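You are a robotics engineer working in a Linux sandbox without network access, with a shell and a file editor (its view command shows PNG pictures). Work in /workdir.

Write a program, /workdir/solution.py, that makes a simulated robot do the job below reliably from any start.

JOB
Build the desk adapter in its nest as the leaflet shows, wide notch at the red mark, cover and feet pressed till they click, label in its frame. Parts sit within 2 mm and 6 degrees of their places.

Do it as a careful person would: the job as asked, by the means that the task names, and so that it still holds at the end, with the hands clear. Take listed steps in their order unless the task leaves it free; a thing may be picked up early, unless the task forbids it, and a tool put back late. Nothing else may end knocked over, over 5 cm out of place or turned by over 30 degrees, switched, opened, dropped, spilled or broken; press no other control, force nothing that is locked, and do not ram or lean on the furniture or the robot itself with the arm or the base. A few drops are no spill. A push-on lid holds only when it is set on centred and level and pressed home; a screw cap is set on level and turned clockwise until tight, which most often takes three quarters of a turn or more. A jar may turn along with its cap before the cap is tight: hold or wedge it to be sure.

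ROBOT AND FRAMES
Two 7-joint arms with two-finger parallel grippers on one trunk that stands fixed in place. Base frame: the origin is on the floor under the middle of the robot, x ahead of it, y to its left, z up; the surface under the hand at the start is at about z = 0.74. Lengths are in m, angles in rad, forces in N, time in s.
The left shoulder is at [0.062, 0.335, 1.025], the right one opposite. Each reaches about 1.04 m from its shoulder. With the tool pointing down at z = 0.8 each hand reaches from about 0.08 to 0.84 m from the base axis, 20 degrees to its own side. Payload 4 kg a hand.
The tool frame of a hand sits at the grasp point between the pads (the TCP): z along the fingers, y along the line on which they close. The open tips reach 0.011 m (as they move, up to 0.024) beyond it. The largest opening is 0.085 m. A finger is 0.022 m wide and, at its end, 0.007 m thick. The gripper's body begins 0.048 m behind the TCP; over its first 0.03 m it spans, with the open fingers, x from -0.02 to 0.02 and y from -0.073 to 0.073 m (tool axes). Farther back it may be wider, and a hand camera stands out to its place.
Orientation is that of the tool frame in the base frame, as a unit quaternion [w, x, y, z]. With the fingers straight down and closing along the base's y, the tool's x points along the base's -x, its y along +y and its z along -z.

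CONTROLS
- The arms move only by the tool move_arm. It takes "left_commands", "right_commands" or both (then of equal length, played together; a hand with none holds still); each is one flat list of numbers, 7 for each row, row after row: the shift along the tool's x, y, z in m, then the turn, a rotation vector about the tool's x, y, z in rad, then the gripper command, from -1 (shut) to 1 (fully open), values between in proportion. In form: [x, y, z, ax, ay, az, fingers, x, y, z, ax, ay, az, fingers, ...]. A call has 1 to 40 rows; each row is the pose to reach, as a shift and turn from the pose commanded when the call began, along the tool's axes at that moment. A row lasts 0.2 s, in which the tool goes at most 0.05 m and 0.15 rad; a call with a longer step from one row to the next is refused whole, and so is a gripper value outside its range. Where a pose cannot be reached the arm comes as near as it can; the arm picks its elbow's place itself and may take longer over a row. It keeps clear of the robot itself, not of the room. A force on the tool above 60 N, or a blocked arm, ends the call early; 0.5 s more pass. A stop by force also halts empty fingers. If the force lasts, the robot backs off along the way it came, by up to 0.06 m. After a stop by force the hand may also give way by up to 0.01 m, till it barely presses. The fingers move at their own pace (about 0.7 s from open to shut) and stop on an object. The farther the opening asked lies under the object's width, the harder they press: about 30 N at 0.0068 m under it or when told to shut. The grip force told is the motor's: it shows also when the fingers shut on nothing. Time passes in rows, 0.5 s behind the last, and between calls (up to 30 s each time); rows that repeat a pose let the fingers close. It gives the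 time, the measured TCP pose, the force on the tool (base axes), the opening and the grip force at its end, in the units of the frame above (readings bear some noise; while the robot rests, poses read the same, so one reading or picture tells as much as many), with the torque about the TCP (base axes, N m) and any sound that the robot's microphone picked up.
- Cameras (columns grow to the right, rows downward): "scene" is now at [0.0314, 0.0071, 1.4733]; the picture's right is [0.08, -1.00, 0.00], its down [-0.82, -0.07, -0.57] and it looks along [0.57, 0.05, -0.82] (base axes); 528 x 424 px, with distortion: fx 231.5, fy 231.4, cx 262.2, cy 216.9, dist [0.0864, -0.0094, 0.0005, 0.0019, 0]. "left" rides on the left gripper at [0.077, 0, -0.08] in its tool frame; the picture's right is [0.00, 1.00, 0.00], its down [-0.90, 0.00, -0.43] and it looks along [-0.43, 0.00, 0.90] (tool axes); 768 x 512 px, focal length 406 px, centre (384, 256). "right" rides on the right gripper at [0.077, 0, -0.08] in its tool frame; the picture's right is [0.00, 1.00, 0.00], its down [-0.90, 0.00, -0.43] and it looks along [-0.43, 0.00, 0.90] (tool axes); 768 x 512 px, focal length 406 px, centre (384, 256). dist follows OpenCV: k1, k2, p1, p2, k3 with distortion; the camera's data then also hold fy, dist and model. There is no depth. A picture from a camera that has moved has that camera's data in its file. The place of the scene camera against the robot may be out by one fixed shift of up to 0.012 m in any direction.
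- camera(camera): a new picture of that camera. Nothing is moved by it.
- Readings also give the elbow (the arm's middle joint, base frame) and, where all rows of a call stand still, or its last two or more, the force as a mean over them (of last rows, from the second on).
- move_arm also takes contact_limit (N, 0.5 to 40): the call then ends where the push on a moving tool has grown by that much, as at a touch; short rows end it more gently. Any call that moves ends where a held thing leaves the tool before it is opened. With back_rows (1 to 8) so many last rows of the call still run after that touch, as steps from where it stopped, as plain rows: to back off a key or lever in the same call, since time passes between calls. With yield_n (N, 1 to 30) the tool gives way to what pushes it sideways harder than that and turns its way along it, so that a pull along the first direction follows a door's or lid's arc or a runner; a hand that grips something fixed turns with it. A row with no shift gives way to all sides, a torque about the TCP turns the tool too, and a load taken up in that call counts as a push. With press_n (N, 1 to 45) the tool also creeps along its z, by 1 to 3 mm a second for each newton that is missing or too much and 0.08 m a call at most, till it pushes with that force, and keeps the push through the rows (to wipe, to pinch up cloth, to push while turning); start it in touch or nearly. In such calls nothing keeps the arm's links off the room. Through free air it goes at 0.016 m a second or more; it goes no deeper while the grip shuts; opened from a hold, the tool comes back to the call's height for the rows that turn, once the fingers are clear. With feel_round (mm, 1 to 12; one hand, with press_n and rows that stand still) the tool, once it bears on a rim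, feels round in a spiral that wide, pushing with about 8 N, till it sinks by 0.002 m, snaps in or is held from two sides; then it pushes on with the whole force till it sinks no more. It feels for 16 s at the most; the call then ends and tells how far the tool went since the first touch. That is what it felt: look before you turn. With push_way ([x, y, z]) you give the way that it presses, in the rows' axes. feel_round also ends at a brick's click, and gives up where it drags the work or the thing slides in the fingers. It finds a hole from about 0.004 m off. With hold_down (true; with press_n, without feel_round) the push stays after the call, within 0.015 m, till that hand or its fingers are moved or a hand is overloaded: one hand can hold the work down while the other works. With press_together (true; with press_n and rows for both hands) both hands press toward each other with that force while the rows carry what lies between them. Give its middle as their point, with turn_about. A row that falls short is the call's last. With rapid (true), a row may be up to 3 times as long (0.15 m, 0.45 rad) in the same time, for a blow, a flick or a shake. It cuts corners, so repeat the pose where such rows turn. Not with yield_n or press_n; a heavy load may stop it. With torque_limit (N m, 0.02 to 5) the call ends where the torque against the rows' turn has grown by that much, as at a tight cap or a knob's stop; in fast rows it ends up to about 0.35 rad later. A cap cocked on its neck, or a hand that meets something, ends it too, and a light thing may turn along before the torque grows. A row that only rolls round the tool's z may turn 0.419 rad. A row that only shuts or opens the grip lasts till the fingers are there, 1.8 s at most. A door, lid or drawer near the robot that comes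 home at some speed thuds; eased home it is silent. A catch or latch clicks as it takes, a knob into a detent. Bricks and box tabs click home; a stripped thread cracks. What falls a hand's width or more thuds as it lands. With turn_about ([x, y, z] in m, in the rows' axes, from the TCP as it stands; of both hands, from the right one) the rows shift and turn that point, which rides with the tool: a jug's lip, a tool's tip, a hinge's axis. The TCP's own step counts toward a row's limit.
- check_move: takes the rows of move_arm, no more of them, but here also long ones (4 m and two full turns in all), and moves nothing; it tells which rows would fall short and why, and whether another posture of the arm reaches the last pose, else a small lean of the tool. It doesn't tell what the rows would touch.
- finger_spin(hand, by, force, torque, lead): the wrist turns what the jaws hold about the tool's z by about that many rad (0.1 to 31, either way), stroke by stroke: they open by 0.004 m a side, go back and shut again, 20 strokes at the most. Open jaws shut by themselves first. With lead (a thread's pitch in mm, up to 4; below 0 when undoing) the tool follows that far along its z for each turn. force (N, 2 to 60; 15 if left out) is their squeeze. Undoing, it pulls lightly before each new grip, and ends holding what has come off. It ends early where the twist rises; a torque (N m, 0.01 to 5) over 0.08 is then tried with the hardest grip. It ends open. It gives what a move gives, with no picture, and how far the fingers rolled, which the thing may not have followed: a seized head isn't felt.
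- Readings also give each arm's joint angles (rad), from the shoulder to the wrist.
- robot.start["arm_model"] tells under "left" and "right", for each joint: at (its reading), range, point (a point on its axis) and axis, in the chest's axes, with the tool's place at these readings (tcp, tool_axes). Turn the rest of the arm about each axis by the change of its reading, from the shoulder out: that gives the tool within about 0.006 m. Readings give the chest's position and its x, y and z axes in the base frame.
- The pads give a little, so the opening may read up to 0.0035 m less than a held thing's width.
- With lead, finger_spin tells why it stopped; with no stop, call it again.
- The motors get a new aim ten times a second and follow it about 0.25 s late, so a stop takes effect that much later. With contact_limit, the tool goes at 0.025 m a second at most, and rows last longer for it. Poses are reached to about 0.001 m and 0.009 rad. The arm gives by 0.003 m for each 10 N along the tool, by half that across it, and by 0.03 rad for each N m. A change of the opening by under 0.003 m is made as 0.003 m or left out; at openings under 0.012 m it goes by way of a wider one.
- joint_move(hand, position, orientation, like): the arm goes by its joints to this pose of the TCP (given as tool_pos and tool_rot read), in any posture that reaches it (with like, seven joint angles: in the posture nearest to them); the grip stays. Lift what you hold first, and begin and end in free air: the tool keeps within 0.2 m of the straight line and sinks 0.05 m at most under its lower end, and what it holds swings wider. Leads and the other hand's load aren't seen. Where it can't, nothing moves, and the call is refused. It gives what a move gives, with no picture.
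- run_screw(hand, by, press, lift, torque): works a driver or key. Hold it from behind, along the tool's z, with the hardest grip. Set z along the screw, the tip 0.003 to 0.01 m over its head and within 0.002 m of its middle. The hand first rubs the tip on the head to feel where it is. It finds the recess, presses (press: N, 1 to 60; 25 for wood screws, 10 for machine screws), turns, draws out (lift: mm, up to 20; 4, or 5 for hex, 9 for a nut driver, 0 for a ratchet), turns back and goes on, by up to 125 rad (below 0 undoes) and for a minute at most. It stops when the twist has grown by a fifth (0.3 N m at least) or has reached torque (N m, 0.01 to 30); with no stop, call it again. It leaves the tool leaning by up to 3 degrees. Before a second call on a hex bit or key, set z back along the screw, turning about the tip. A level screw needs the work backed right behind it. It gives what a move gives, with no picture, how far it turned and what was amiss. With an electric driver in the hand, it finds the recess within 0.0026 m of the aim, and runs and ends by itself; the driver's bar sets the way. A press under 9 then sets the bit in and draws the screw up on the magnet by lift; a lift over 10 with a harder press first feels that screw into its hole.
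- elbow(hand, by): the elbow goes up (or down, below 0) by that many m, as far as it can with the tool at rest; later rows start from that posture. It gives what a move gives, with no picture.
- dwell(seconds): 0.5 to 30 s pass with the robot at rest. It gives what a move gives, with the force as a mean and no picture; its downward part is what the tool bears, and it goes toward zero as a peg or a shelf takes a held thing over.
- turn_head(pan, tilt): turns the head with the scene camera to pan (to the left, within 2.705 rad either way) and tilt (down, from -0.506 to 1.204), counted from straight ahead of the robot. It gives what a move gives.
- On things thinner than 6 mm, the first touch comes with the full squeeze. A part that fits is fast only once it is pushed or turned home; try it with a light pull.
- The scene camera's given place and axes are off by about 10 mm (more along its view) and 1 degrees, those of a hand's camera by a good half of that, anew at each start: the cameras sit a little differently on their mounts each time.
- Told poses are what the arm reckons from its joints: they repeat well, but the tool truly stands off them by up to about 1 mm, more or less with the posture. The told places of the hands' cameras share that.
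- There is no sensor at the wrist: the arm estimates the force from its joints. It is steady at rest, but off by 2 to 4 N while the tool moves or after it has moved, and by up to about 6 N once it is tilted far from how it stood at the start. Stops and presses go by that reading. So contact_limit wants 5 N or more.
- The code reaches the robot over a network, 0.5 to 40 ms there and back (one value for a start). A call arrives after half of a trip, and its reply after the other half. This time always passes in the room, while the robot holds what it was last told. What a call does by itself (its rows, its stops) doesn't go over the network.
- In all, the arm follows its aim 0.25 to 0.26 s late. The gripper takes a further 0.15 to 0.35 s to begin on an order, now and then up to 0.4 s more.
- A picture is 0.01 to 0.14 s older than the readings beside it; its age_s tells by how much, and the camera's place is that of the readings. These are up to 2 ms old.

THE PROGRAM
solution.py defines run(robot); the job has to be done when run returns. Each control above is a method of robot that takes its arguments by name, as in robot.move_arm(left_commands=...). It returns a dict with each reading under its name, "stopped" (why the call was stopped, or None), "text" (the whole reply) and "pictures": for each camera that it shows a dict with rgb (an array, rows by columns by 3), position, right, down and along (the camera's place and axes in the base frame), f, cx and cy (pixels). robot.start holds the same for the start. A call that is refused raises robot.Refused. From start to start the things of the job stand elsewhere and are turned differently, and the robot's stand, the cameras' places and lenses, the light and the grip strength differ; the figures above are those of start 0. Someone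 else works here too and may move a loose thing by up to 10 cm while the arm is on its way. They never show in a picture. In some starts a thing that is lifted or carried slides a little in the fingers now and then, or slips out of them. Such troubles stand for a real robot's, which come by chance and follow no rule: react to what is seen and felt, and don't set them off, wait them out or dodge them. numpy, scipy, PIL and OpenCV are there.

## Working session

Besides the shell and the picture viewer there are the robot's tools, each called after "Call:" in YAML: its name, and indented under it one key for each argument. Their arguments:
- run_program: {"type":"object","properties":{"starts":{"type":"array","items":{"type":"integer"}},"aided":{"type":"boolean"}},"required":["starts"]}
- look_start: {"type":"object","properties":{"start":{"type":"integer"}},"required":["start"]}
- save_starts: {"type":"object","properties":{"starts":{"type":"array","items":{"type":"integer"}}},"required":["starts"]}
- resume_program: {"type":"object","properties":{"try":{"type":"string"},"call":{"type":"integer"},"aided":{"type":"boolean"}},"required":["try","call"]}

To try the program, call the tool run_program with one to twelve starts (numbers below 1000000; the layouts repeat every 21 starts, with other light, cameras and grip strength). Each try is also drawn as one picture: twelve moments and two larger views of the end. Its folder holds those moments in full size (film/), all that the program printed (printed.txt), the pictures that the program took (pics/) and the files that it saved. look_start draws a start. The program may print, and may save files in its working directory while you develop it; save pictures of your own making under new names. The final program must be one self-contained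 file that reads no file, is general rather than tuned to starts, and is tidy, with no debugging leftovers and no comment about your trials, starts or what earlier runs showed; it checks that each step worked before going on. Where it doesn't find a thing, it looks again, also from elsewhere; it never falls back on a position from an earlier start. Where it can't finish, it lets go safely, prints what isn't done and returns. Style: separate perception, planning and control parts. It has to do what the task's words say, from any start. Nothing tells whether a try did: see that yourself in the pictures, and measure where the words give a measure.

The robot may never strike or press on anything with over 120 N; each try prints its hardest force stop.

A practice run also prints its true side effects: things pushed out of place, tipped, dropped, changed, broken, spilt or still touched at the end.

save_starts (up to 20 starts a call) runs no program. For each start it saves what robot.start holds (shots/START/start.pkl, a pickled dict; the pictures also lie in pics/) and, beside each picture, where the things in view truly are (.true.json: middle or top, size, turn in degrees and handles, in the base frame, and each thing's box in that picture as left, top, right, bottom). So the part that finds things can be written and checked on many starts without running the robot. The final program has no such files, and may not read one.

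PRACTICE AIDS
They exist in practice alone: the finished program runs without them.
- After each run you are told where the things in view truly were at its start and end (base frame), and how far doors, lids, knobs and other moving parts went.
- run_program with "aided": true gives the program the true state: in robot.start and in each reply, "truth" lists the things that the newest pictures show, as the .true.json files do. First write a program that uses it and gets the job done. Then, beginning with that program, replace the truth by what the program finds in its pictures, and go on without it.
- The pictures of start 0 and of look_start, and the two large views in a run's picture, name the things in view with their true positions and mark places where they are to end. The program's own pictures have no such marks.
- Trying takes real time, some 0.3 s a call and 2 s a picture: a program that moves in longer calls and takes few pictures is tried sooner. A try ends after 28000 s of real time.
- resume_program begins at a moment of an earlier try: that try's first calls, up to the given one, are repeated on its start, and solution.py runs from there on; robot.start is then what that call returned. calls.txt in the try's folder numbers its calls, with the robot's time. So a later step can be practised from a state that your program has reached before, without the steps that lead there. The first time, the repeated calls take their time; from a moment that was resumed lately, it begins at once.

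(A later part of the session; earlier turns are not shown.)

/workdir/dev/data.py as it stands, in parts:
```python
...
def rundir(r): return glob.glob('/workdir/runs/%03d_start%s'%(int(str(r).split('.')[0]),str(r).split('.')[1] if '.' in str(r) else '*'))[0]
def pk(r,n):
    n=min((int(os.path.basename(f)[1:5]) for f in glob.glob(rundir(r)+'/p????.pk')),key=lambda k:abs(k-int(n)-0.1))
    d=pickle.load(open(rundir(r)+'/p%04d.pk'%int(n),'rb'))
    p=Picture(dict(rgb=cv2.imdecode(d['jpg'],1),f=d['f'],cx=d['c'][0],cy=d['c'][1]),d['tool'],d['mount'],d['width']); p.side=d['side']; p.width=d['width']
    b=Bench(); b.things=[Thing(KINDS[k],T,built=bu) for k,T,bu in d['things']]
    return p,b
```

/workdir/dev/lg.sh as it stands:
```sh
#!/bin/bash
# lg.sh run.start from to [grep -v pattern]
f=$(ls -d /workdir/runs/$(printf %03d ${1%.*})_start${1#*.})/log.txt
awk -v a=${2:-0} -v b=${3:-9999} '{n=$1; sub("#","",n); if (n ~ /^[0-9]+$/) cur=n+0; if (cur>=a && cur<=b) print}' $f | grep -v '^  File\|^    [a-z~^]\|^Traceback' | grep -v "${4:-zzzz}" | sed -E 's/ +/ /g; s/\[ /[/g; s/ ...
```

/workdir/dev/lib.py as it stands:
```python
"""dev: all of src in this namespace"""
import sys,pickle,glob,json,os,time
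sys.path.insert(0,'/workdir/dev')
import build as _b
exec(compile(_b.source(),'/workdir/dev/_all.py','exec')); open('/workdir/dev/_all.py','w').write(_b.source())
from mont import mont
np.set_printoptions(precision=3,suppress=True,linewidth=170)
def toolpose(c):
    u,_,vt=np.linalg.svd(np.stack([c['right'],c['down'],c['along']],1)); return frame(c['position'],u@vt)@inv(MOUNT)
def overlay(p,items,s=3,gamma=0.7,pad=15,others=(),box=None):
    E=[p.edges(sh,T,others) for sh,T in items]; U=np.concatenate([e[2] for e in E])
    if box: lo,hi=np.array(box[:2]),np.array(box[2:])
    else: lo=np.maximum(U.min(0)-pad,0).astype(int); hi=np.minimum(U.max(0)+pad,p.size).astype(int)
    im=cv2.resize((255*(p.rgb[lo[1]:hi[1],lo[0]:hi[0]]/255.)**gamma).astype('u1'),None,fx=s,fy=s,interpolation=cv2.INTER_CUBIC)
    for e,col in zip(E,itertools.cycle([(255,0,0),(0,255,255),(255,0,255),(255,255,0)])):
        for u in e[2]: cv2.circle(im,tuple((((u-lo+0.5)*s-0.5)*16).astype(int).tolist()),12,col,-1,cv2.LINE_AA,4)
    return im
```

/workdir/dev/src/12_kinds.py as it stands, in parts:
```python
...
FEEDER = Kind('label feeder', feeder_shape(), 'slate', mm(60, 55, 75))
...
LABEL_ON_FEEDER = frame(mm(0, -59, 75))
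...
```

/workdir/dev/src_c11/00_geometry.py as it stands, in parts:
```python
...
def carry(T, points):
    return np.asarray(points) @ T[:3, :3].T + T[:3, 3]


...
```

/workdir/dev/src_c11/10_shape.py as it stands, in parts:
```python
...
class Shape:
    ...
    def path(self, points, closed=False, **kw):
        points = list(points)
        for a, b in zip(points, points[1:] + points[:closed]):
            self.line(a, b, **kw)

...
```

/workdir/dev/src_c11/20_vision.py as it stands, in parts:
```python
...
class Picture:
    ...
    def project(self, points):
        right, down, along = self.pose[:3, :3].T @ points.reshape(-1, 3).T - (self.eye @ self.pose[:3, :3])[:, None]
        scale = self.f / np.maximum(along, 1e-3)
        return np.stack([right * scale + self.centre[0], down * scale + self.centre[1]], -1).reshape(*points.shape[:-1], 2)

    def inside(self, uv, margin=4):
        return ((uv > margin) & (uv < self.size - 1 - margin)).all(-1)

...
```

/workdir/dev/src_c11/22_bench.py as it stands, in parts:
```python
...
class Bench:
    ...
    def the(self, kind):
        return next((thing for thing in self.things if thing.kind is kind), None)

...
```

Call:
run_program:
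  starts: [171,193,197,198,200,201]

```text
start 171: the program ran to its end; ended at 951 s after 540 calls; force stops 0; side effects: none; picture: runs/060_start171/film.png
truly, at the start (base frame, m): lower shell middle [0.794, -0.209, 0.749], turned -165.0 degrees; shield channel middle [0.785, 0.043, 0.752], turned -93.0 degrees; finished circuit board middle [0.494, -0.148, 0.75], turned -49.0 degrees; grey inlet middle [0.56, -0.244, 0.752], turned -147.0 degrees; orange output block middle [0.795, -0.063, 0.752], turned -53.0 degrees; blue thermal pad middle [0.664, 0.248, 0.759], turned -97.0 degrees; copper shield can middle [0.474, 0.045, 0.752], turned -161.0 degrees; rating label middle [0.47, 0.345, 0.816], turned -80.0 degrees; desk adapter cover middle [0.488, 0.196, 0.75], turned 174.0 degrees; rubber foot middle [0.528, 0.029, 0.746], turned 110.0 degrees; rubber foot middle [0.589, 0.007, 0.746], turned -43.0 degrees; rubber foot middle [0.563, 0.114, 0.746], turned 119.0 degrees; label feeder middle [0.524, 0.355, 0.777], turned -80.0 degrees; small parts holder middle [0.669, 0.293, 0.749], turned -97.0 degrees
truly, at the end (base frame, m): lower shell middle [0.661, 0.085, 0.761], turned -90.0 degrees; rating label middle [0.661, 0.085, 0.791], turned -91.0 degrees; desk adapter cover middle [0.661, 0.085, 0.78], turned -90.0 degrees; rubber foot middle [0.709, 0.104, 0.793], turned 61.0 degrees; rubber foot middle [0.611, 0.103, 0.793], turned -139.0 degrees; rubber foot middle [0.612, 0.065, 0.793], turned -79.0 degrees; rubber foot middle [0.71, 0.066, 0.793], turned -154.0 degrees; label feeder middle [0.524, 0.355, 0.777], turned -80.0 degrees; mains inlet middle [0.582, 0.508, 0.758], turned -90.0 degrees; brown capacitor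 middle [0.646, 0.521, 0.764], turned -90.0 degrees; pink parts holder middle [0.65, 0.553, 0.745], turned -90.0 degrees; yellow transformer middle [0.712, 0.515, 0.762], turned -90.0 degrees; small parts holder middle [0.669, 0.293, 0.749], turned -97.0 degrees; heat sink middle [0.712, 0.595, 0.762], turned -90.0 degrees
real 1433 todo 0 slips 1 aside 0 about 3 surveys 1

start 193: the program ran to its end; ended at 622 s after 382 calls; force stops 0; side effects: none; picture: runs/060_start193/film.png
truly, at the start (base frame, m): lower shell middle [0.61, -0.179, 0.749], turned 4.0 degrees; shield channel middle [0.417, 0.028, 0.752], turned -98.0 degrees; finished circuit board middle [0.564, 0.23, 0.75], turned -100.0 degrees; grey inlet middle [0.542, -0.22, 0.752], turned 40.0 degrees; blue thermal pad middle [0.715, 0.195, 0.759], turned -90.0 degrees; copper shield can middle [0.688, -0.155, 0.752], turned 57.0 degrees; rating label middle [0.45, 0.361, 0.816], turned -80.0 degrees; desk adapter cover middle [0.447, 0.142, 0.75], turned 170.0 degrees; rubber foot middle [0.751, 0.131, 0.746], turned 126.0 degrees; rubber foot middle [0.71, 0.357, 0.746], turned -58.0 degrees; rubber foot middle [0.646, 0.17, 0.746], turned -174.0 degrees; label feeder middle [0.504, 0.37, 0.777], turned -80.0 degrees; small parts holder middle [0.715, 0.24, 0.749], turned -90.0 degrees; mains inlet middle [0.532, 0.508, 0.758], turned -90.0 degrees; brown capacitor middle [0.596, 0.521, 0.764], turned -90.0 degrees; green capacitor middle [0.532, 0.553, 0.76], turned -90.0 degrees
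truly, at the end (base frame, m): lower shell middle [0.611, 0.085, 0.761], turned -90.0 degrees; grey inlet middle [0.664, 0.084, 0.767], turned -90.0 degrees; rating label middle [0.611, 0.084, 0.791], turned -90.0 degrees; desk adapter cover middle [0.611, 0.085, 0.78], turned -90.0 degrees; rubber foot middle [0.66, 0.103, 0.793], turned -12.0 degrees; rubber foot middle [0.561, 0.065, 0.792], turned -56.0 degrees; rubber foot middle [0.659, 0.065, 0.793], turned -151.0 degrees; rubber foot middle [0.562, 0.104, 0.793], turned 99.0 degrees; label feeder middle [0.504, 0.37, 0.777], turned -80.0 degrees; mains inlet middle [0.532, 0.508, 0.758], turned -90.0 degrees; brown capacitor middle [0.596, 0.521, 0.764], turned -90.0 degrees; pink parts holder middle [0.6, 0.553, 0.745], turned -90.0 degrees; yellow transformer middle [0.662, 0.515, 0.762], turned -90.0 degrees; heat sink middle [0.662, 0.595, 0.762], turned -90.0 degrees
real 974 todo 0 slips 0 aside 0 about 0 surveys 1

start 197: the program ran to its end; ended at 702 s after 389 calls; force stops 0; side effects: none; picture: runs/060_start197/film.png
truly, at the start (base frame, m): lower shell middle [0.49, 0.012, 0.749], turned 92.0 degrees; shield channel middle [0.722, -0.005, 0.752], turned -66.0 degrees; finished circuit board middle [0.513, -0.166, 0.75], turned 162.0 degrees; grey inlet middle [0.606, 0.027, 0.752], turned -2.0 degrees; orange output block middle [0.627, -0.12, 0.752], turned 59.0 degrees; blue thermal pad middle [0.675, 0.254, 0.759], turned -83.0 degrees; copper shield can middle [0.79, -0.119, 0.752], turned 130.0 degrees; rating label middle [0.491, 0.365, 0.816], turned -85.0 degrees; desk adapter cover middle [0.401, 0.148, 0.75], turned 14.0 degrees; rubber foot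 middle [0.548, 0.238, 0.746], turned 148.0 degrees; rubber foot middle [0.745, 0.13, 0.746], turned 130.0 degrees; rubber foot middle [0.737, 0.174, 0.746], turned 104.0 degrees; label feeder middle [0.545, 0.369, 0.777], turned -85.0 degrees; small parts holder middle [0.67, 0.299, 0.749], turned -83.0 degrees; mains inlet middle [0.532, 0.558, 0.758], turned -90.0 degrees; brown capacitor middle [0.596, 0.571, 0.764], turned -90.0 degrees
truly, at the end (base frame, m): lower shell middle [0.611, 0.135, 0.761], turned -90.0 degrees; rating label middle [0.61, 0.135, 0.791], turned -92.0 degrees; desk adapter cover middle [0.611, 0.135, 0.78], turned -90.0 degrees; rubber foot middle [0.66, 0.116, 0.793], turned 49.0 degrees; rubber foot middle [0.562, 0.116, 0.793], turned 59.0 degrees; rubber foot middle [0.562, 0.154, 0.793], turned 71.0 degrees; rubber foot middle [0.66, 0.154, 0.793], turned 83.0 degrees; label feeder middle [0.545, 0.369, 0.777], turned -85.0 degrees; mains inlet middle [0.532, 0.558, 0.758], turned -90.0 degrees; brown capacitor middle [0.596, 0.571, 0.764], turned -90.0 degrees; blue film capacitor middle [0.532, 0.648, 0.757], turned -90.0 degrees; pink parts holder middle [0.6, 0.603, 0.745], turned -90.0 degrees; yellow transformer middle [0.662, 0.565, 0.762], turned -90.0 degrees; small parts holder middle [0.67, 0.299, 0.749], turned -83.0 degrees; heat sink middle [0.662, 0.645, 0.762], turned -90.0 degrees
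real 1045 todo 0 slips 0 aside 0 about 1 surveys 2

start 198: the program ran to its end; ended at 593 s after 390 calls; force stops 0; side effects: none; picture: runs/060_start198/film.png
truly, at the start (base frame, m): lower shell middle [0.526, -0.037, 0.749], turned -177.0 degrees; shield channel middle [0.716, -0.245, 0.752], turned -31.0 degrees; finished circuit board middle [0.723, -0.036, 0.75], turned -98.0 degrees; grey inlet middle [0.461, -0.146, 0.752], turned 168.0 degrees; orange output block middle [0.586, -0.103, 0.752], turned 23.0 degrees; blue thermal pad middle [0.722, 0.181, 0.759], turned -96.0 degrees; copper shield can middle [0.432, -0.007, 0.752], turned 106.0 degrees; rating label middle [0.517, 0.335, 0.816], turned -84.0 degrees; desk adapter cover middle [0.596, 0.199, 0.75], turned -64.0 degrees; rubber foot middle [0.405, 0.237, 0.746], turned 113.0 degrees; rubber foot middle [0.508, 0.06, 0.746], turned 52.0 degrees; rubber foot middle [0.68, 0.383, 0.746], turned -105.0 degrees; label feeder middle [0.571, 0.341, 0.777], turned -84.0 degrees; mains inlet middle [0.532, 0.508, 0.758], turned -90.0 degrees; brown capacitor middle [0.596, 0.521, 0.764], turned -90.0 degrees; green capacitor middle [0.532, 0.553, 0.76], turned -90.0 degrees
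truly, at the end (base frame, m): lower shell middle [0.611, 0.084, 0.761], turned -90.0 degrees; rating label middle [0.61, 0.085, 0.791], turned -92.0 degrees; desk adapter cover middle [0.611, 0.084, 0.78], turned -90.0 degrees; rubber foot middle [0.66, 0.104, 0.793], turned 31.0 degrees; rubber foot middle [0.66, 0.066, 0.793], turned 22.0 degrees; rubber foot middle [0.562, 0.065, 0.793], turned 52.0 degrees; rubber foot middle [0.562, 0.103, 0.793], turned 29.0 degrees; mains inlet middle [0.532, 0.508, 0.758], turned -90.0 degrees; green capacitor middle [0.532, 0.553, 0.76], turned -90.0 degrees; label feeder middle [0.571, 0.341, 0.777], turned -84.0 degrees; brown capacitor middle [0.596, 0.521, 0.764], turned -90.0 degrees; pink parts holder middle [0.6, 0.553, 0.745], turned -90.0 degrees; yellow transformer middle [0.662, 0.515, 0.762], turned -90.0 degrees; heat sink middle [0.662, 0.595, 0.762], turned -90.0 degrees
real 933 todo 0 slips 2 aside 0 about 2 surveys 1

start 200: the program ran to its end; ended at 1499 s after 939 calls; force stops 0; side effects: none; picture: runs/060_start200/film.png
truly, at the start (base frame, m): lower shell middle [0.587, -0.045, 0.749], turned -54.0 degrees; shield channel middle [0.473, 0.163, 0.752], turned -8.0 degrees; finished circuit board middle [0.446, 0.033, 0.75], turned 76.0 degrees; grey inlet middle [0.727, 0.046, 0.752], turned -73.0 degrees; orange output block middle [0.531, -0.166, 0.752], turned -78.0 degrees; blue thermal pad middle [0.717, 0.25, 0.759], turned -100.0 degrees; copper shield can middle [0.699, -0.029, 0.752], turned -27.0 degrees; rating label middle [0.497, 0.4, 0.816], turned -74.0 degrees; desk adapter cover middle [0.488, 0.256, 0.75], turned -89.0 degrees; rubber foot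 middle [0.67, 0.392, 0.746], turned 71.0 degrees; rubber foot middle [0.782, 0.414, 0.746], turned -25.0 degrees; rubber foot middle [0.595, 0.215, 0.746], turned -98.0 degrees; rubber foot middle [0.725, 0.199, 0.746], turned -93.0 degrees; label feeder middle [0.55, 0.415, 0.777], turned -74.0 degrees; mains inlet middle [0.532, 0.558, 0.758], turned -90.0 degrees; brown capacitor middle [0.596, 0.571, 0.764], turned -90.0 degrees
truly, at the end (base frame, m): lower shell middle [0.611, 0.134, 0.761], turned -90.0 degrees; rating label middle [0.487, 0.367, 0.74], turned -153.0 degrees; desk adapter cover middle [0.611, 0.134, 0.78], turned -90.0 degrees; rubber foot middle [0.562, 0.153, 0.793], turned -70.0 degrees; rubber foot middle [0.66, 0.115, 0.793], turned 87.0 degrees; rubber foot middle [0.562, 0.115, 0.793], turned 123.0 degrees; rubber foot middle [0.66, 0.153, 0.793], turned 174.0 degrees; label feeder middle [0.55, 0.415, 0.777], turned -74.0 degrees; mains inlet middle [0.532, 0.558, 0.758], turned -90.0 degrees; brown capacitor middle [0.596, 0.571, 0.764], turned -90.0 degrees; blue film capacitor middle [0.532, 0.648, 0.757], turned -90.0 degrees; pink parts holder middle [0.6, 0.603, 0.745], turned -90.0 degrees; yellow transformer middle [0.662, 0.565, 0.762], turned -90.0 degrees; heat sink middle [0.662, 0.645, 0.762], turned -90.0 degrees
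real 2134 todo 1 Stopped: the label could not be taken off the feeder. Not done: label. slips 3 aside 0 about 25 surveys 27

start 201: the program ran to its end; ended at 593 s after 370 calls; force stops 0; side effects: none; picture: runs/060_start201/film.png
truly, at the start (base frame, m): lower shell middle [0.373, -0.097, 0.749], turned 169.0 degrees; shield channel middle [0.622, -0.113, 0.752], turned 92.0 degrees; finished circuit board middle [0.676, -0.011, 0.75], turned -144.0 degrees; grey inlet middle [0.484, 0.024, 0.752], turned 99.0 degrees; orange output block middle [0.763, -0.027, 0.752], turned -66.0 degrees; blue thermal pad middle [0.709, 0.278, 0.759], turned -57.0 degrees; copper shield can middle [0.468, -0.045, 0.752], turned -138.0 degrees; rating label middle [0.471, 0.388, 0.816], turned -90.0 degrees; desk adapter cover middle [0.505, 0.236, 0.75], turned 89.0 degrees; rubber foot middle [0.59, 0.28, 0.746], turned -83.0 degrees; rubber foot middle [0.43, 0.402, 0.746], turned -138.0 degrees; rubber foot middle [0.445, 0.175, 0.746], turned -133.0 degrees; rubber foot middle [0.73, 0.066, 0.746], turned 164.0 degrees; label feeder middle [0.526, 0.388, 0.777], turned -90.0 degrees; small parts holder middle [0.684, 0.316, 0.749], turned -57.0 degrees; mains inlet middle [0.532, 0.558, 0.758], turned -90.0 degrees
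truly, at the end (base frame, m): lower shell middle [0.611, 0.134, 0.761], turned -90.0 degrees; grey inlet middle [0.664, 0.134, 0.767], turned -90.0 degrees; rating label middle [0.611, 0.135, 0.791], turned -90.0 degrees; desk adapter cover middle [0.611, 0.134, 0.78], turned -90.0 degrees; rubber foot middle [0.562, 0.116, 0.793], turned -173.0 degrees; rubber foot middle [0.66, 0.115, 0.793], turned -117.0 degrees; rubber foot middle [0.66, 0.153, 0.793], turned 133.0 degrees; rubber foot middle [0.562, 0.154, 0.793], turned 99.0 degrees; label feeder middle [0.526, 0.388, 0.777], turned -90.0 degrees; mains inlet middle [0.532, 0.558, 0.758], turned -90.0 degrees; brown capacitor middle [0.596, 0.571, 0.764], turned -90.0 degrees; pink parts holder middle [0.6, 0.603, 0.745], turned -90.0 degrees; yellow transformer middle [0.662, 0.565, 0.762], turned -90.0 degrees; heat sink middle [0.662, 0.645, 0.762], turned -90.0 degrees; small parts holder middle [0.685, 0.316, 0.749], turned -57.0 degrees
real 928 todo 0 slips 0 aside 0 about 0 surveys 1
```

```bash
cd /workdir/dev; W=150 ./lg.sh 60.200 0 2000 'miss\|probe\|#\|inspect\|held' | cut -c1-140 | awk '/LABEL/{f=1} {if(f||/STEP|SLIP|ABOUT|survey|False|None/)print}' | head -90
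```

```text
 14 25 survey nest [610.5 134.5 739.1] y-90 t0 s0.8 m0.13; feeder [554.8 416.6 739.5] y-74 t0 s0.8 m0.34; shell [585.6 -45.7 739.6] y-54 t0 
 14 25 === STEP 0 lower shell
 32 74 set_in True click False
 34 76 === STEP 1 shield channel
 51 98 set_in True click False
 53 100 === STEP 2 circuit board
 64 115 SLIP board [511.3 72.5 788.2] y11 t0 s0.8 m0.32
 67 119 ABOUT board [499.7 62.4 739.6] y24 t0 s0.8 m0.31
 87 148 set_in True click False
 89 149 === STEP 3 output block
 110 182 set_in True click False
 112 183 === STEP 4 inlet
 129 203 set_in True click False
 131 205 === STEP 5 thermal pad
 148 224 set_in True click False
 150 225 === STEP 6 shield can
 167 250 set_in True click False
 169 251 === STEP 7 cover
 182 269 SLIP cover [488.3 256.6 757.4] y-89 t0 s0.8 m2.47
 185 272 ABOUT cover [487.7 256.2 739.4] y91 t0 s0.8 m0.00
 212 312 === STEP 8 rubber foot
 233 345 === STEP 9 rubber foot
 253 370 set_in True click False
 262 383 === STEP 10 rubber foot
 282 411 set_in True click False
 291 423 === STEP 11 rubber foot
 322 495 SLIP foot [455.9 -25.5 782.7] y-89 t42 s0.7 m0.06
 325 499 ABOUT foot [382.9 -25.7 752.0] y-78 t180 s0.8 m0.08
 387 627 === LABEL
 399 642 ABOUT 
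 399 642 close False feeder [554.4 417.2 739.1] y-74 t0 s0.5 m0.03
 412 660 survey nest [610.9 134.9 739.6] y-90 t0 s0.8 m0.13
 417 669 ABOUT 
 428 684 survey nest [610.9 134.9 739.6] y-90 t0 s0.8 m0.13; feeder [555.0 417. 738.9] y-74 t0 s0.5 m0.01
 439 700 ABOUT 
 439 700 close False feeder [554.5 416.9 739.5] y-74 t0 s0.5 m0.04
 452 720 survey nest [610.9 134.9 739.6] y-90 t0 s0.8 m0.13
 457 729 ABOUT 
 468 745 survey nest [610.9 134.9 739.6] y-90 t0 s0.8 m0.13; feeder [555.4 417.1 739.1] y-74 t0 s0.5 m0.01
 474 756 TANGLED left [0.1 0.6 1.3] [-1.262, 0.836, -1.122, 2.168, 1.086, 0.435, -0.037]
 476 759 TANGLED left [0.0 0.6 1.3] [-1.494, 0.749, -1.602, 1.96, 0.702, 0.878, 0.194]
 477 764 UNFOLD True left [-0.384, 0.138, -0.026, 1.883, 0.007, 1.117, 0.354]
 481 769 ABOUT 
 481 769 close False feeder [555.8 417.1 739.8] y106 t0 s0.5 m0.02
 494 787 survey nest [610.9 134.9 739.6] y-90 t0 s0.8 m0.13
 499 796 ABOUT 
 510 812 survey nest [610.9 134.9 739.6] y-90 t0 s0.8 m0.13; feeder [555.0 416.8 739.0] y-74 t0 s0.5 m0.02
 517 823 close True feeder [554.6 416.9 739.3] y-74 t0 s0.5 m0.03
 519 834 UNFOLD True right [0.703, 1.047, -0.014, 1.557, 0.869, -1.196, 1.178]
 521 837 L NOT SEEN
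 521 837 L take False [497.8 400.9 814.2] None
 525 851 UNFOLD True right [-0.365, 0.141, -0.002, 1.881, 0.0, 1.121, 0.367]
 538 869 survey nest [610.9 134.9 739.6] y-90 t0 s0.8 m0.13; feeder [553.7 415.8 738.7] y-74 t0 s0.6 m0.05
 548 883 TANGLED left [0.2 0.6 1.3] [-1.054, 0.878, -1.237, 1.712, 0.705, 1.155, 1.2]
 549 883 ABOUT 
 549 883 close False feeder [554.4 416.9 739.5] y106 t0 s0.5 m0.01
 550 885 TANGLED left [0.1 0.5 1.3] [-1.084, 0.777, -1.339, 1.567, 0.59, 1.358, 1.2]
 551 889 UNFOLD True left [-0.361, 0.143, 0.003, 1.88, -0.002, 1.122, 0.363]
 562 904 survey nest [610.9 134.9 739.6] y-90 t0 s0.8 m0.13
 567 914 ABOUT 
 580 932 survey nest [610.9 134.9 739.6] y-90 t0 s0.8 m0.13; feeder [553.8 415.7 738.9] y-75 t0 s0.6 m0.05
 591 948 ABOUT 
 591 948 close False feeder [554.3 416.9 739.4] y-74 t0 s0.5 m0.03
 602 963 survey nest [610.9 134.9 739.6] y-90 t0 s0.8 m0.13
 607 972 ABOUT 
 620 993 survey nest [610.9 134.9 739.6] y-90 t0 s0.8 m0.13; feeder [553.8 416.1 738.8] y-75 t0 s0.6 m0.05
 628 1005 TANGLED left [0.2 0.5 1.2] [-0.834, 0.925, -1.183, 1.545, 0.778, 1.134, 0.607]
 630 1007 TANGLED left [0.2 0.5 1.3] [-0.846, 0.827, -1.265, 1.405, 0.675, 1.325, 0.6]
 631 1011 UNFOLD True left [-0.361, 0.141, 0.003, 1.881, 0.0, 1.119, 0.3]
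 633 1014 ABOUT 
 633 1014 close False feeder [554.1 416.6 739.7] y106 t0 s0.5 m0.00
 644 1031 survey nest [610.9 134.9 739.6] y-90 t0 s0.8 m0.13
 649 1040 ABOUT 
 662 1059 survey nest [610.9 134.9 739.6] y-90 t0 s0.8 m0.13; feeder [553.9 416.2 739.0] y-75 t0 s0.6 m0.05
 663 1062 TANGLED right [0.1 -0.5 1.3] [1.689, -0.679, 1.438, 1.906, 0.679, 1.391, -0.436]
 669 1070 close True feeder [554.5 416.8 739.3] y-74 t0 s0.5 m0.03
 671 1080 UNFOLD True right [0.707, 1.045, -0.01, 1.557, 0.867, -1.192, 1.178]
 673 1083 L NOT SEEN
 673 1083 L take False [497.7 400.8 814.2] None
 677 1097 UNFOLD True right [-0.405, 0.14, -0.047, 1.881, 0.005, 1.119, 0.351]
 688 1113 survey nest [610.9 134.9 739.6] y-90 t0 s0.8 m0.13; feeder [555.0 417.0 738.9] y-74 t0 s0.5 m0.01
 699 1127 ABOUT 
 699 1127 close False feeder [554.7 416.9 739.2] y-74 t0 s0.5 m0.03
 712 1145 survey nest [610.9 134.9 739.6] y-90 t0 s0.8 m0.13
 717 1153 ABOUT 
 728 1169 survey nest [610.9 134.9 739.6] y-90 t0 s0.8 m0.13; feeder [555.2 416.7 739.0] y-74 t0 s0.5 m0.01
 739 1183 ABOUT 
 739 1183 close False feeder [554.4 416.8 739.3] y-74 t0 s0.5 m0.02
 752 1202 survey nest [610.9 134.9 739.6] y-90 t0 s0.8 m0.13
 757 1210 ABOUT 
```

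View /workdir/runs/060_start200/film.png

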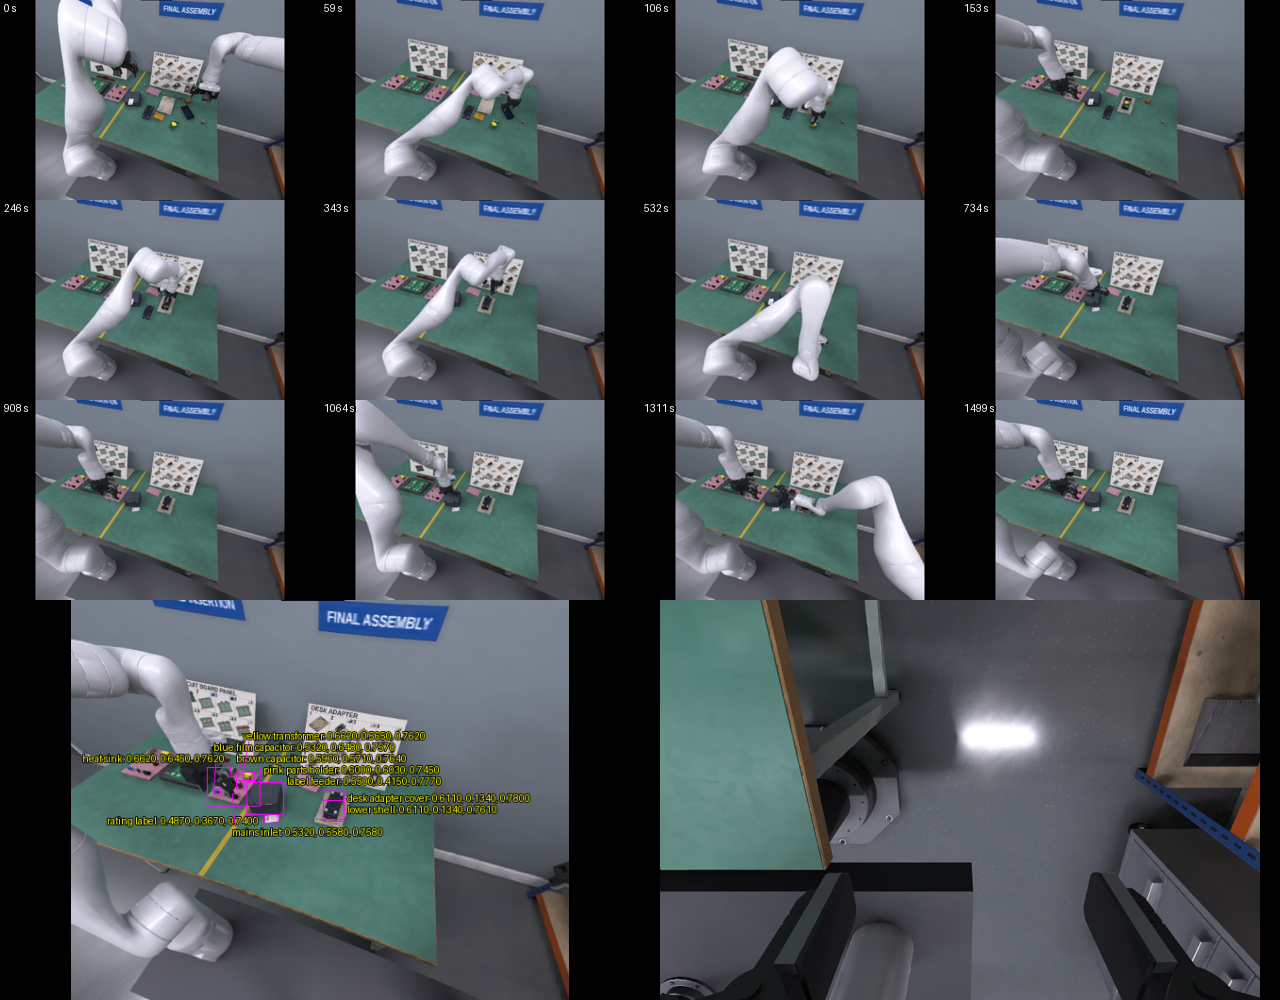

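```bash
cd /workdir/dev; W=170 ./lg.sh 60.200 291 400 'miss\|inspect\|held' | cut -c1-160; ls /workdir/runs/060_start200/film; python - <<'EOF'
from data import *
np.set_printoptions(precision=2,suppress=True,linewidth=150)
ns=sorted(int(os.path.basename(f)[1:5]) for f in glob.glob(rundir('60.200')+'/p????.pk'))
for n in ns:
    if 290<n<400:
        p,b=pk('60.200',n); L=b.the(FEEDER); 
        uv=p.project(carry(L.T@LABEL_ON_FEEDER,np.zeros((1,3))))[0] if L else None
        print(n,p.side,np.round(p.tool[:3,3]*1e3),np.round(p.tool[:3,2],2),np.round(p.tool[:3,0],2),uv.round() if L and p.inside(uv) else '')
EOF
```

```text
 291 423 === STEP 11 rubber foot
 295 429 close True foot [595.6 216.4 752.1] y21 t180 s0.8 m0.05
 295 429 plan ('left', 'relay', 'lean 50/-40 roll -0 head 90 open 16')
 297 448 TANGLED left [0.4 0.5 1.1] [-0.56, 1.386, -1.056, 1.026, 0.234, 1.382, 1.836]
 299 449 TANGLED left [0.4 0.5 1.0] [-0.541, 1.436, -1.037, 0.993, 0.251, 1.381, 1.874]
 300 452 TANGLED left [0.4 0.5 1.0] [-0.539, 1.466, -1.028, 0.99, 0.26, 1.356, 1.897]
 300 452 probe False F [-0.1 0. 6.9] end [0.8 2.4 4.3]
 301 453 TANGLED left [0.4 0.5 1.0] [-0.546, 1.475, -1.052, 0.991, 0.284, 1.361, 1.883]
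 303 455 TANGLED left [0.4 0.5 1.0] [-0.546, 1.449, -1.058, 1.002, 0.276, 1.367, 1.868]
 303 455 pick True w 11.6 foot [595.8 214.2 767.8] y-21 t180 s0.8 m0.05
 #308 {'contact_limit': 5}  touch
 308 465 probe False F [-1.7 -0.4 1.4] end [0.1 -0.9 0.]
 314 474 close True foot [454.0 -21.5 746.5] y-11 t90 s0.7 m0.06
 314 474 plan ('left', 'relay', 'lean 20/-28 roll -0 head 0 open 16')
 318 488 probe True F [-1.1 -0.6 1.3] end [0.0 -0.5 0.2]
 321 492 pick True w 12.4 foot [451.4 -20.6 761.7] y-5 t90 s0.7 m0.06
 322 495 SLIP foot [455.9 -25.5 782.7] y-89 t42 s0.7 m0.06
 325 499 ABOUT foot [382.9 -25.7 752.0] y-78 t180 s0.8 m0.08
 329 508 close True foot [381.9 -26.1 752.2] y-88 t180 s0.8 m0.08
 329 508 plan ('left', 'relay', 'lean 50/-40 roll 0 head 90 open 16')
 332 526 TANGLED left [0.2 0.0 1.2] [0.916, 0.998, -0.588, 2.264, 1.955, 1.33, -2.944]
 333 528 TANGLED left [0.2 0.0 1.2] [0.927, 1.058, -0.567, 2.257, 1.993, 1.354, -2.9]
 333 528 probe True F [-1.8 1.5 5.2] end [-0.9 -0.1 1.9]
 334 530 TANGLED left [0.2 0.0 1.2] [0.93, 1.061, -0.565, 2.258, 1.995, 1.363, -2.997]
 336 532 TANGLED left [0.2 0.0 1.2] [0.916, 1.012, -0.586, 2.267, 1.969, 1.34, -2.962]
 336 532 pick True w 11.6 foot [382.3 -24.1 768.2] y-165 t180 s0.8 m0.08
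 #337 {} the left upper arm leant on something, up to 17 N
 337 536 TANGLED left [0.4 0.4 0.8] [-0.223, 2.068, -2.164, 1.957, 1.84, 1.562, -3.053]
 339 538 TANGLED left [0.4 0.4 0.8] [-0.302, 2.018, -1.991, 1.953, 1.82, 1.4, -3.054]
 #340 {'contact_limit': 5}  touch
 340 540 TANGLED left [0.4 0.4 0.8] [-0.328, 1.986, -1.916, 1.95, 1.806, 1.328, -3.058]
 340 540 probe False F [-1.8 0.1 1.1] end [0.1 0.5 3.7]
 341 541 TANGLED left [0.4 0.4 0.8] [-0.328, 1.986, -1.916, 1.95, 1.806, 1.328, -3.058]
 342 542 TANGLED left [0.4 0.4 0.8] [-0.15, 2.082, -2.299, 1.953, 1.848, 1.681, -3.058]
 #343 {} left hand out of reach, approached as far as the arm can: row 4 (row 4: joint 6, 7 at its end (1 is at the shoulder); short by 0.013 m and 0.0 rad)
 343 544 TANGLED left [0.4 0.3 0.8] [0.119, 2.075, -2.737, 1.92, 1.906, 2.049, -3.054]
 344 555 UNFOLD True left [-0.377, 0.143, -0.016, 1.88, 0.002, 1.121, 0.3]
 348 562 close True foot [450.2 -21.0 746.3] y9 t90 s0.7 m0.10
 348 562 plan ('right', 'relay', 'lean 20/-28 roll -0 head 0 open 16')
 353 580 probe True F [0.5 0.5 0.3] end [-0.8 0.2 0.5]
 356 582 pick True w 12.4 foot [448.6 -21.6 761.9] y10 t90 s0.7 m0.10
 360 589 probe False F [0. -0.6 4.7] end [-1.6 1.2 3.8]
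 367 599 close True foot [456.7 -25.0 741.2] y-94 t42 s0.7 m0.08
 367 599 plan ('left', 'final', 'lean 22/-20 roll -0 head 0 open 16')
 372 610 probe True F [-1.2 -0.1 1.3] end [-1.1 -0.7 0.5]
 375 613 pick True w 12.4 foot [457.7 -24.7 756.9] y-94 t41 s0.7 m0.08
 380 619 probe True F [-3.3 0.6 6.1] end [0.3 -1.3 3.2]
 #382 {'press_n': 25} heard: snap
 385 626 set_in True click True
 387 627 === LABEL
 399 642 ABOUT 
 399 642 close False feeder [554.4 417.2 739.1] y-74 t0 s0.5 m0.03
00_0s.png
01_59s.png
02_106s.png
03_153s.png
04_246s.png
05_343s.png
06_532s.png
07_734s.png
08_908s.png
09_1064s.png
10_1311s.png
11_1499s.png
291 left [563. 154. 868.] [ 0.   -0.01 -1.  ] [ 1. -0.  0.] 
293 left [613. 230. 811.] [-0.15 -0.08 -0.99] [ 0.85  0.5  -0.17] 
295 left [587. 235. 812.] [ 0.09 -0.15 -0.99] [-0.5   0.85 -0.17] 
298 left [602. 233. 814.] [-0.27 -0.71 -0.64] [-0.23 -0.6   0.77] 
302 left [602. 232. 764.] [-0.28 -0.71 -0.64] [-0.24 -0.59  0.77] 
306 left [450.  -9. 794.] [ 0.   -0.64 -0.77] [-0.    0.77 -0.64] 
312 left [460.  -9. 812.] [-0.08 -0.16 -0.98] [ 0.49  0.85 -0.18] 
314 left [469. -37. 812.] [-0.15  0.09 -0.99] [ 0.86 -0.49 -0.17] 
316 left [452. -38. 817.] [ 0.07  0.34 -0.94] [0.17 0.92 0.34] 
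320 left [450. -35. 768.] [ 0.03  0.34 -0.94] [0.08 0.94 0.34] 
325 left [479. -26. 893.] [ 0.17 -0.   -0.98] [0.98 0.   0.17] 
327 left [402. -26. 810.] [-0.17  0.   -0.99] [ 0.99 -0.   -0.17] 
329 left [383. -45. 812.] [ 0.    0.18 -0.98] [ 0.   -0.98 -0.18] 
331 left [365. -24. 813.] [ 0.76 -0.13 -0.64] [ 0.63 -0.11  0.77] 
335 left [365. -20. 763.] [ 0.76 -0.13 -0.63] [ 0.62 -0.11  0.77] 
338 left [450.  -8. 796.] [ 0.01 -0.64 -0.76] [-0.    0.76 -0.64] 
346 left [466. -16. 811.] [-0.15 -0.08 -0.99] [ 0.85  0.49 -0.17] 
348 left [463. -42. 812.] [-0.08  0.15 -0.99] [ 0.49 -0.85 -0.17] 
351 right [452. -35. 818.] [-0.05  0.34 -0.94] [-0.16  0.92  0.34] 
355 right [451. -36. 766.] [-0.06  0.33 -0.94] [-0.16  0.93  0.34] 
358 right [457. -24. 796.] [-0.48 -0.   -0.88] [ 0.88  0.   -0.48] 
365 right [468. -24. 812.] [-0.17 -0.   -0.99] [ 0.99  0.   -0.17] 
367 right [452. -44. 811.] [ 0.01  0.17 -0.98] [ 0.   -0.98 -0.17] 
370 left [442. -25. 819.] [ 0.37 -0.03 -0.93] [ 0.93 -0.06  0.37] 
374 left [444. -23. 769.] [ 0.36 -0.03 -0.93] [ 0.93 -0.07  0.36] 
377 left [571. 114. 835.] [-0.34 -0.   -0.94] [ 0.94 -0.   -0.34] 
379 left [569. 116. 826.] [-0.34 -0.   -0.94] [ 0.94 -0.   -0.34] 
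381 left [570. 115. 817.] [-0.35  0.   -0.94] [ 0.94 -0.   -0.35] 
387 left [570. 115. 863.] [-0.34  0.   -0.94] [ 0.94  0.   -0.34] 
391 left [542. 410. 846.] [ 0.15  0.09 -0.98] [0.85 0.5  0.18] [352. 428.]
393 left [515. 369. 846.] [ 0.18  0.   -0.98] [0.98 0.   0.18] [302. 365.]
395 left [493. 408. 846.] [ 0.09  0.15 -0.98] [0.49 0.85 0.17] [411. 332.]
397 left [564. 439. 892.] [ 0.09  0.15 -0.99] [0.49 0.85 0.17] 
399 left [574. 340. 892.] [ 0.15  0.09 -0.98] [0.85 0.49 0.17] 
```

```bash
cd /workdir/dev; cat src/40_linkage.py; sed -n 1,200p src/41_grips.py
```

```text
# ======================================================================================== Planning


class Linkage:
    """What an arm can reach with its elbow up, and ways between poses that keep its wrist in range."""

    def __init__(self, start, side):
        model = start['arm_model'][side]
        joints = np.array(model['point'])
        self.shoulder = np.array(start['chest position']) + [*joints[0, :2], joints[1, 2]]
        self.upper, self.fore = norm(joints[3] - joints[1]), norm(joints[5] - joints[3])
        self.hand, self.sense = norm(model['tcp'] - joints[5]), -np.sign(model['axis'][0][2])

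    def forearm(self, point, along):
        """Distance from shoulder to wrist, and the forearm's axes, for a tool at `point`."""
        way = point - self.hand * along - self.shoulder
        d = norm(way)
        at_wrist = np.arccos(np.clip((d * d + self.fore ** 2 - self.upper ** 2) / (2 * d * self.fore), -1, 1))
        slope = at_wrist - np.arcsin(way[2] / d)
        return d, hand_axes(np.arctan2(way[1], way[0]), np.pi / 2 - slope)

    def posture(self, T):
        """Stretch of the arm, bend of the wrist, the tool's whole roll, and the last joint's part of it."""
        stretch, axes = self.forearm(T[:3, 3], T[:3, 2])
        local = axes.T @ T[:3, :3]
        bend, roll = tilt_of(local), yaw_of(local)
        sideways = wrap(np.arctan2(-local[1, 2], -local[0, 2]), np.pi if local[0, 2] > 0.3 else 2 * np.pi)
        if abs(sideways) > np.pi / 2 and bend < 1.0:
            sideways = wrap(sideways, np.pi)
        return stretch, bend, roll, roll - sideways * min(1.0, bend / 0.8)

    def elbow(self, T):
        return T[:3, 3] - self.hand * T[:3, 2] - self.fore * self.forearm(T[:3, 3], T[:3, 2])[1][:, 2]

    def angles(self, T):
        """The joint angles for T with the elbow up."""
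        stretch, bend, roll, last = self.posture(T)
        axes, elbow = self.forearm(T[:3, 3], T[:3, 2])[1], self.elbow(T) - self.shoulder
        rise = np.arccos(np.clip(elbow[2] / self.upper, -1, 1))
        fold = np.arccos(np.clip(unit(elbow) @ axes[:, 2], -1, 1))
        heading = np.arctan2(axes[0, 1], -axes[1, 1])
        if T[:3, 2] @ axes[:, 0] > 0 and abs(roll - last) < np.pi / 2:
            bend = -bend
        return [float(a) for a in (-self.sense * heading, rise, 0, fold, self.sense * (roll - last), bend, self.sense * last)]

    def strain(self, T):
        """0 for an easy pose, 1 at the edge of the arm's range, infinite beyond it."""
        stretch, bend, roll, last = self.posture(T)
        full = self.upper + self.fore
        worst = max((stretch - 0.93 * full) / (0.06 * full), (0.32 - stretch) / 0.055, (bend - 1.7) / 0.27,
                    (max(abs(roll), abs(last)) - 2.55) / 0.4, 0.0)
        return worst if worst <= 1 else np.inf

    def within(self, T):
        """T, drawn toward the shoulder or pushed off it as far as it takes to be in reach."""
        way = T[:3, 3] - self.hand * T[:3, 2] - self.shoulder
        wanted = np.clip(norm(way), 0.27, 0.985 * (self.upper + self.fore))
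        shift = np.sqrt(max(wanted ** 2 - way[2] ** 2, 0)) - norm(way[:2])
        return frame(unit(way * [1, 1, 0]) * shift) @ T

    def sweep(self, A, B, roll=None, count=24):
        """Poses along the straight line from A to B; `roll` tells which way round the wrist now stands."""
        first, last = self.posture(A)[2], self.posture(B)[2]
        if roll is not None:
            first = roll + wrap(first - roll)
        if gap_between(A, B)[1] < 0.3 and abs(first + wrap(last - first)) < 3.4:
            return [blend(A, B, s) for s in np.linspace(0, 1, count)]
        tip, poses = swing(A[:3, 2], B[:3, 2]), []
        for s in np.linspace(0, 1, count):
            point, along = A[:3, 3] + s * (B[:3, 3] - A[:3, 3]), turn(tip * s) @ A[:3, 2]
            axes = self.forearm(point, along)[1]
            poses.append(frame(point, turn(swing(axes[:, 2], along)) @ axes @ turn(EZ * (first + s * (last - first)))))
        return poses
HOVER = 0.05  # height over a grip from which the hand looks and comes down
LEANS = np.array([0, 8, -8, 15, -15, 22, -22, 30, -30, 38, -38]) * DEG


@dataclass(eq=False)
class Move:
    """One carry of a thing by one hand."""
    side: str
    thing: Thing
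    start: np.ndarray  # the thing's pose, as that one of its equal poses to which the grip applies
    grip: np.ndarray  # the tool's pose in the frame of the held thing
    width: float
    opening: float
    goal: np.ndarray
    final: bool = True
    rough: bool = False  # whether the thing may turn in the jaws as they close
    slanted: bool = False  # whether the hand comes and goes along its fingers, to get under something

    @property
    def take(self):
        return self.start @ self.grip


@dataclass(eq=False)
class Rake:
    """A pull that brings a thing nearer: the tool's poses at its beginning and at its end."""
    side: str
    thing: Thing
    begin: np.ndarray
    end: np.ndarray
    opening: float = 0.025


@dataclass(eq=False)
class Pinch:
    """How the label is carried: by which hand, watched by which, and the tool's pose in the label's frame."""
    side: str
    watcher: str
    grip: np.ndarray
    edge: float  # the sign of the label's x at the edge that is held
    opening: float = 0.016

    @property
    def far(self):
        """The middle of the edge that isn't held, in the label's frame."""
        return frame(-self.edge * LABEL.face[0] * EX)

    def slanted(self, place):
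        """The label with its far edge on its place, and the held edge high enough for the lower finger."""
        return place @ self.far @ frame(R=turn(-self.edge * 22 * DEG * EY)) @ inv(self.far)

    def watcher_axes(self, T):
        return hand_axes(yaw_of(T) + np.pi * (self.edge < 0), 25 * DEG)

    def watching(self, T):
        """The watcher's tool pose with its camera straight over a label at T, leaning away from the other hand."""
        R = self.watcher_axes(T)
        return frame(T[:3, 3] + 0.18 * EZ - R @ MOUNT[:3, 3], R)


def way_out(take, slanted):
    """The way along which the hand leaves a grip, at the rate at which it gets clear."""
    return -1.5 * take[:3, 2] if slanted else EZ


def fingertip_on(point, R):
    """The tool pose with the axes R in which the shut finger tips, whose corners are round, stand on this point."""
    corner = -5.8 * MM * np.sign(round(R[2, 0], 2)) * R[:, 0] + (tip_beyond(0) - 5.1 * MM) * R[:, 2]
    return frame(point - corner + 5.1 * MM * EZ, R)


def equal_poses(kind, T):
    """The poses that can't be told from T. A round thing that lies has only two with its x level."""
    if kind.alike == 0 and abs(T[2, 2]) < 0.95:
        T = T @ flat(0, 0, 0, np.arctan2(-T[2, 0], T[2, 1]))
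    count = kind.alike or (16 if abs(T[2, 2]) >= 0.95 else 2)
    return [T @ flat(0, 0, 0, 2 * np.pi * k / count) for k in range(count)]


def pad_drop(R, width):
    """How far the pads reach under the middle of their ends when the tool has these axes."""
    across, along = abs(R[2, 0]), abs(R[2, 2])
    return 5.8 * MM * across + 5.1 * MM * (np.hypot(across, along) - along) + (width / 2 + 7 * MM) * abs(R[2, 1])


SEATS = grid((0.008, 0.001), (0.006, 0.00025)) + [0, 0.006]  # across the pads, and behind their ends


def seat_grip(kind, R, width, start, goal, level):
    """The deepest grip with the tool's axes R that keeps the pads off what is under the thing at both ends.

    Returns it in the thing's frame, with how well it holds, and how far over the goal it has to let go.
    """
    centre, spare = EZ * kind.hold[0], []
    for T in (start, goal):
        axes = T[:3, :3] @ R
        if tilt_of(T) < 0.3 and T[2, 3] > level + kind.stand - 3.5 * MM:
            room = kind.hold[0] - kind.hold[1]
        else:
            room = centre @ T[2, :3] - (solid_points(kind) @ T[2, :3]).min() - 0.7 * MM
        spare.append(room - pad_drop(axes, width) + SEATS @ axes[2, [0, 2]])
    drop = np.maximum(0, -spare[1])
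    fits = (spare[0] >= 0) & (drop <= (5 * MM if tilt_of(goal) > 0.3 else 0))
    merit = np.where(fits, SEATS[:, 1] - 0.6 * abs(SEATS[:, 0]) - 0.8 * drop, -np.inf)
    across, depth = SEATS[merit.argmax()]
    return frame(centre + across * R[:, 0] + (depth - tip_beyond(width) - MM) * R[:, 2], R), merit.max(), drop[merit.argmax()]


class Planner:
    """Chooses hands, grips, views and ways among the things on the bench."""

    def __init__(self, bench, linkages):
        self.bench, self.linkages = bench, linkages

    def room(self, T, width, *but, slanted=False):
        balls, solids = balls_at(T, hand_balls(round(width, 3))), self.bench.solids(*but, slanted=slanted)
        return min(clearance(balls, solids), (balls[:, 2] - balls[:, 3]).min() - self.bench.level + MM)

    def access(self, thing, take, *widths):
        """The room for the hand in a grip as it closes, and whether it has to come in slanted to have that."""
        room = min(self.room(take, width, thing) for width in widths)
        if room < 2 * MM:
            more = min(self.room(take, width, thing, slanted=True) for width in widths)
            if more > room + MM and self.room(frame(HOVER * way_out(take, True)) @ take, max(widths)) > 3 * MM:
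                return more, True
        return room, False

    def opening(self, T, width, thing):
        """The opening round a thing of this width that leaves the fingers room both inside and outside."""
        solids = self.bench.solids(thing, slanted=True)
        return width + max(mm(16, 11, 6), key=lambda extra: extra / 10 + min(
            extra / 2, clearance(balls_at(T, hand_balls(round(width + extra, 3))), solids)))

    def effort(self, side, T):
        """How hard it is for this arm to come down to the tool pose T."""
        linkage = self.linkages[side]
        if T[2, 2] > -0.4:
            return np.inf
        return max(linkage.strain(T), linkage.strain(raised(T, 0.03))) ** 2 + (tilt_of(-T) / (35 * DEG)) ** 2

    def risk(self, thing, take, slanted):
        """The cost of a grip for being like those that failed, and for a poor view on the way to it."""
        likeness = sum(max(0, 1 - gap_between(take, failed)[1] / 0.7) for failed in thing.missed)
        return 0.7 * likeness + 2 * self.bench.hidden(thing, (take @ MOUNT)[:3, 3] + HOVER * way_out(take, slanted))

    def options(self, thing, goals, axes):
        """Hands and grips that reach both the thing and one of the goals, whatever may be in the way."""
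        kind, starts = thing.kind, equal_poses(thing.kind, thing.T)
        whole = LEANS if tilt_of(thing.T) + tilt_of(goals[0]) < 0.3 else np.arange(-180, 180, 10) * DEG
        for side, axis, back, lean in itertools.product(self.linkages, axes, (0, np.pi)[:1 + (kind.alike == 1)], whole):
            R = hand_axes(np.pi / 2 * (1 - axis) + back, lean)
            rough = frame(EZ * kind.hold[0] - 0.018 * R[:, 2], R)
            ends = [(self.effort(side, P @ rough), P) for P in goals if (P @ rough)[2, 2] < -0.4]
            ends = sorted((end for end in ends if end[0] < np.inf), key=lambda end: end[0])
            for T in starts if ends else ():
                cost = self.effort(side, T @ rough)
                if cost < np.inf:
                    yield cost + ends[0][0], side, axis, R, T, ends

    def carry_to(self, thing, goals, axes):
        """The best move of the thing to one of the goals, and its cost; None if there is none."""
        kind, best = thing.kind, (np.inf, None)
        options = sorted(self.options(thing, goals, axes), key=lambda option: option[0])
        for shallower, (cost, side, axis, R, T, ends) in itertools.product((0, 1.3 * MM, 2.6 * MM), options):
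            cost += shallower / MM
            if cost >= best[0]:
                continue
            width = kind.widths[axis]
            grip, merit, drop = seat_grip(kind, R, width, T, ends[0][1], self.bench.level)
            grip = backed(grip, shallower)
            if merit == -np.inf:
                continue
            opening = self.opening(T @ grip, width, thing)
            room, slanted = self.access(thing, T @ grip, opening, width)
            if room < 0.5 * MM:
                continue
            cost += max(0, 4 * MM - room) / (2 * MM) + 2 * (room < 1.2 * MM) + (width + 0.016 - opening) / 0.01
            cost += max(0, 3 * MM - merit) / (3 * MM) + self.risk(thing, T @ grip, slanted)
            for effort, P in ((effort, raised(P, drop)) for effort, P in ends):
                if cost + effort - ends[0][0] < best[0] and self.room(P @ grip, width + 0.005, thing) > 0:
                    best = cost + effort - ends[0][0], Move(side, thing, T, grip, width, opening, P, slanted=slanted)
        return best

    def rough_grips(self, thing):
        """Hands and tool poses that close on a small thing from any side, each with its cost and the width to span."""
        points, height = thing.points, thing.bottom + 0.7 * MM
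        heights = [higher for higher in mm(0, 1.5, 3, 7, 12) if higher < max(4 * MM, (thing.top - height) / 2)]
        for side, heading, lean in itertools.product(self.linkages, np.arange(24) * 15 * DEG, LEANS):
            R = hand_axes(heading, lean)
            across = (points - thing.middle) @ R[:, 1]
            width, centre = np.ptp(across), thing.middle + (across.max() + across.min()) / 2 * R[:, 1]
            if width > 0.06:
                continue
            take = backed(frame((*centre[:2], height + pad_drop(R, width)), R), tip_beyond(width) + MM)
            cost = self.effort(side, take) + width / (5 * MM)
            if cost < np.inf:
                for aside, higher in itertools.product(np.array([0, 0.2, -0.2, 0.4, -0.4]) * min(width, 0.025), heights):
                    shift = turn(EZ * heading) @ [aside, 0, higher]
                    yield cost + (abs(aside) + higher) / (4 * MM), side, frame(shift) @ take, width
```

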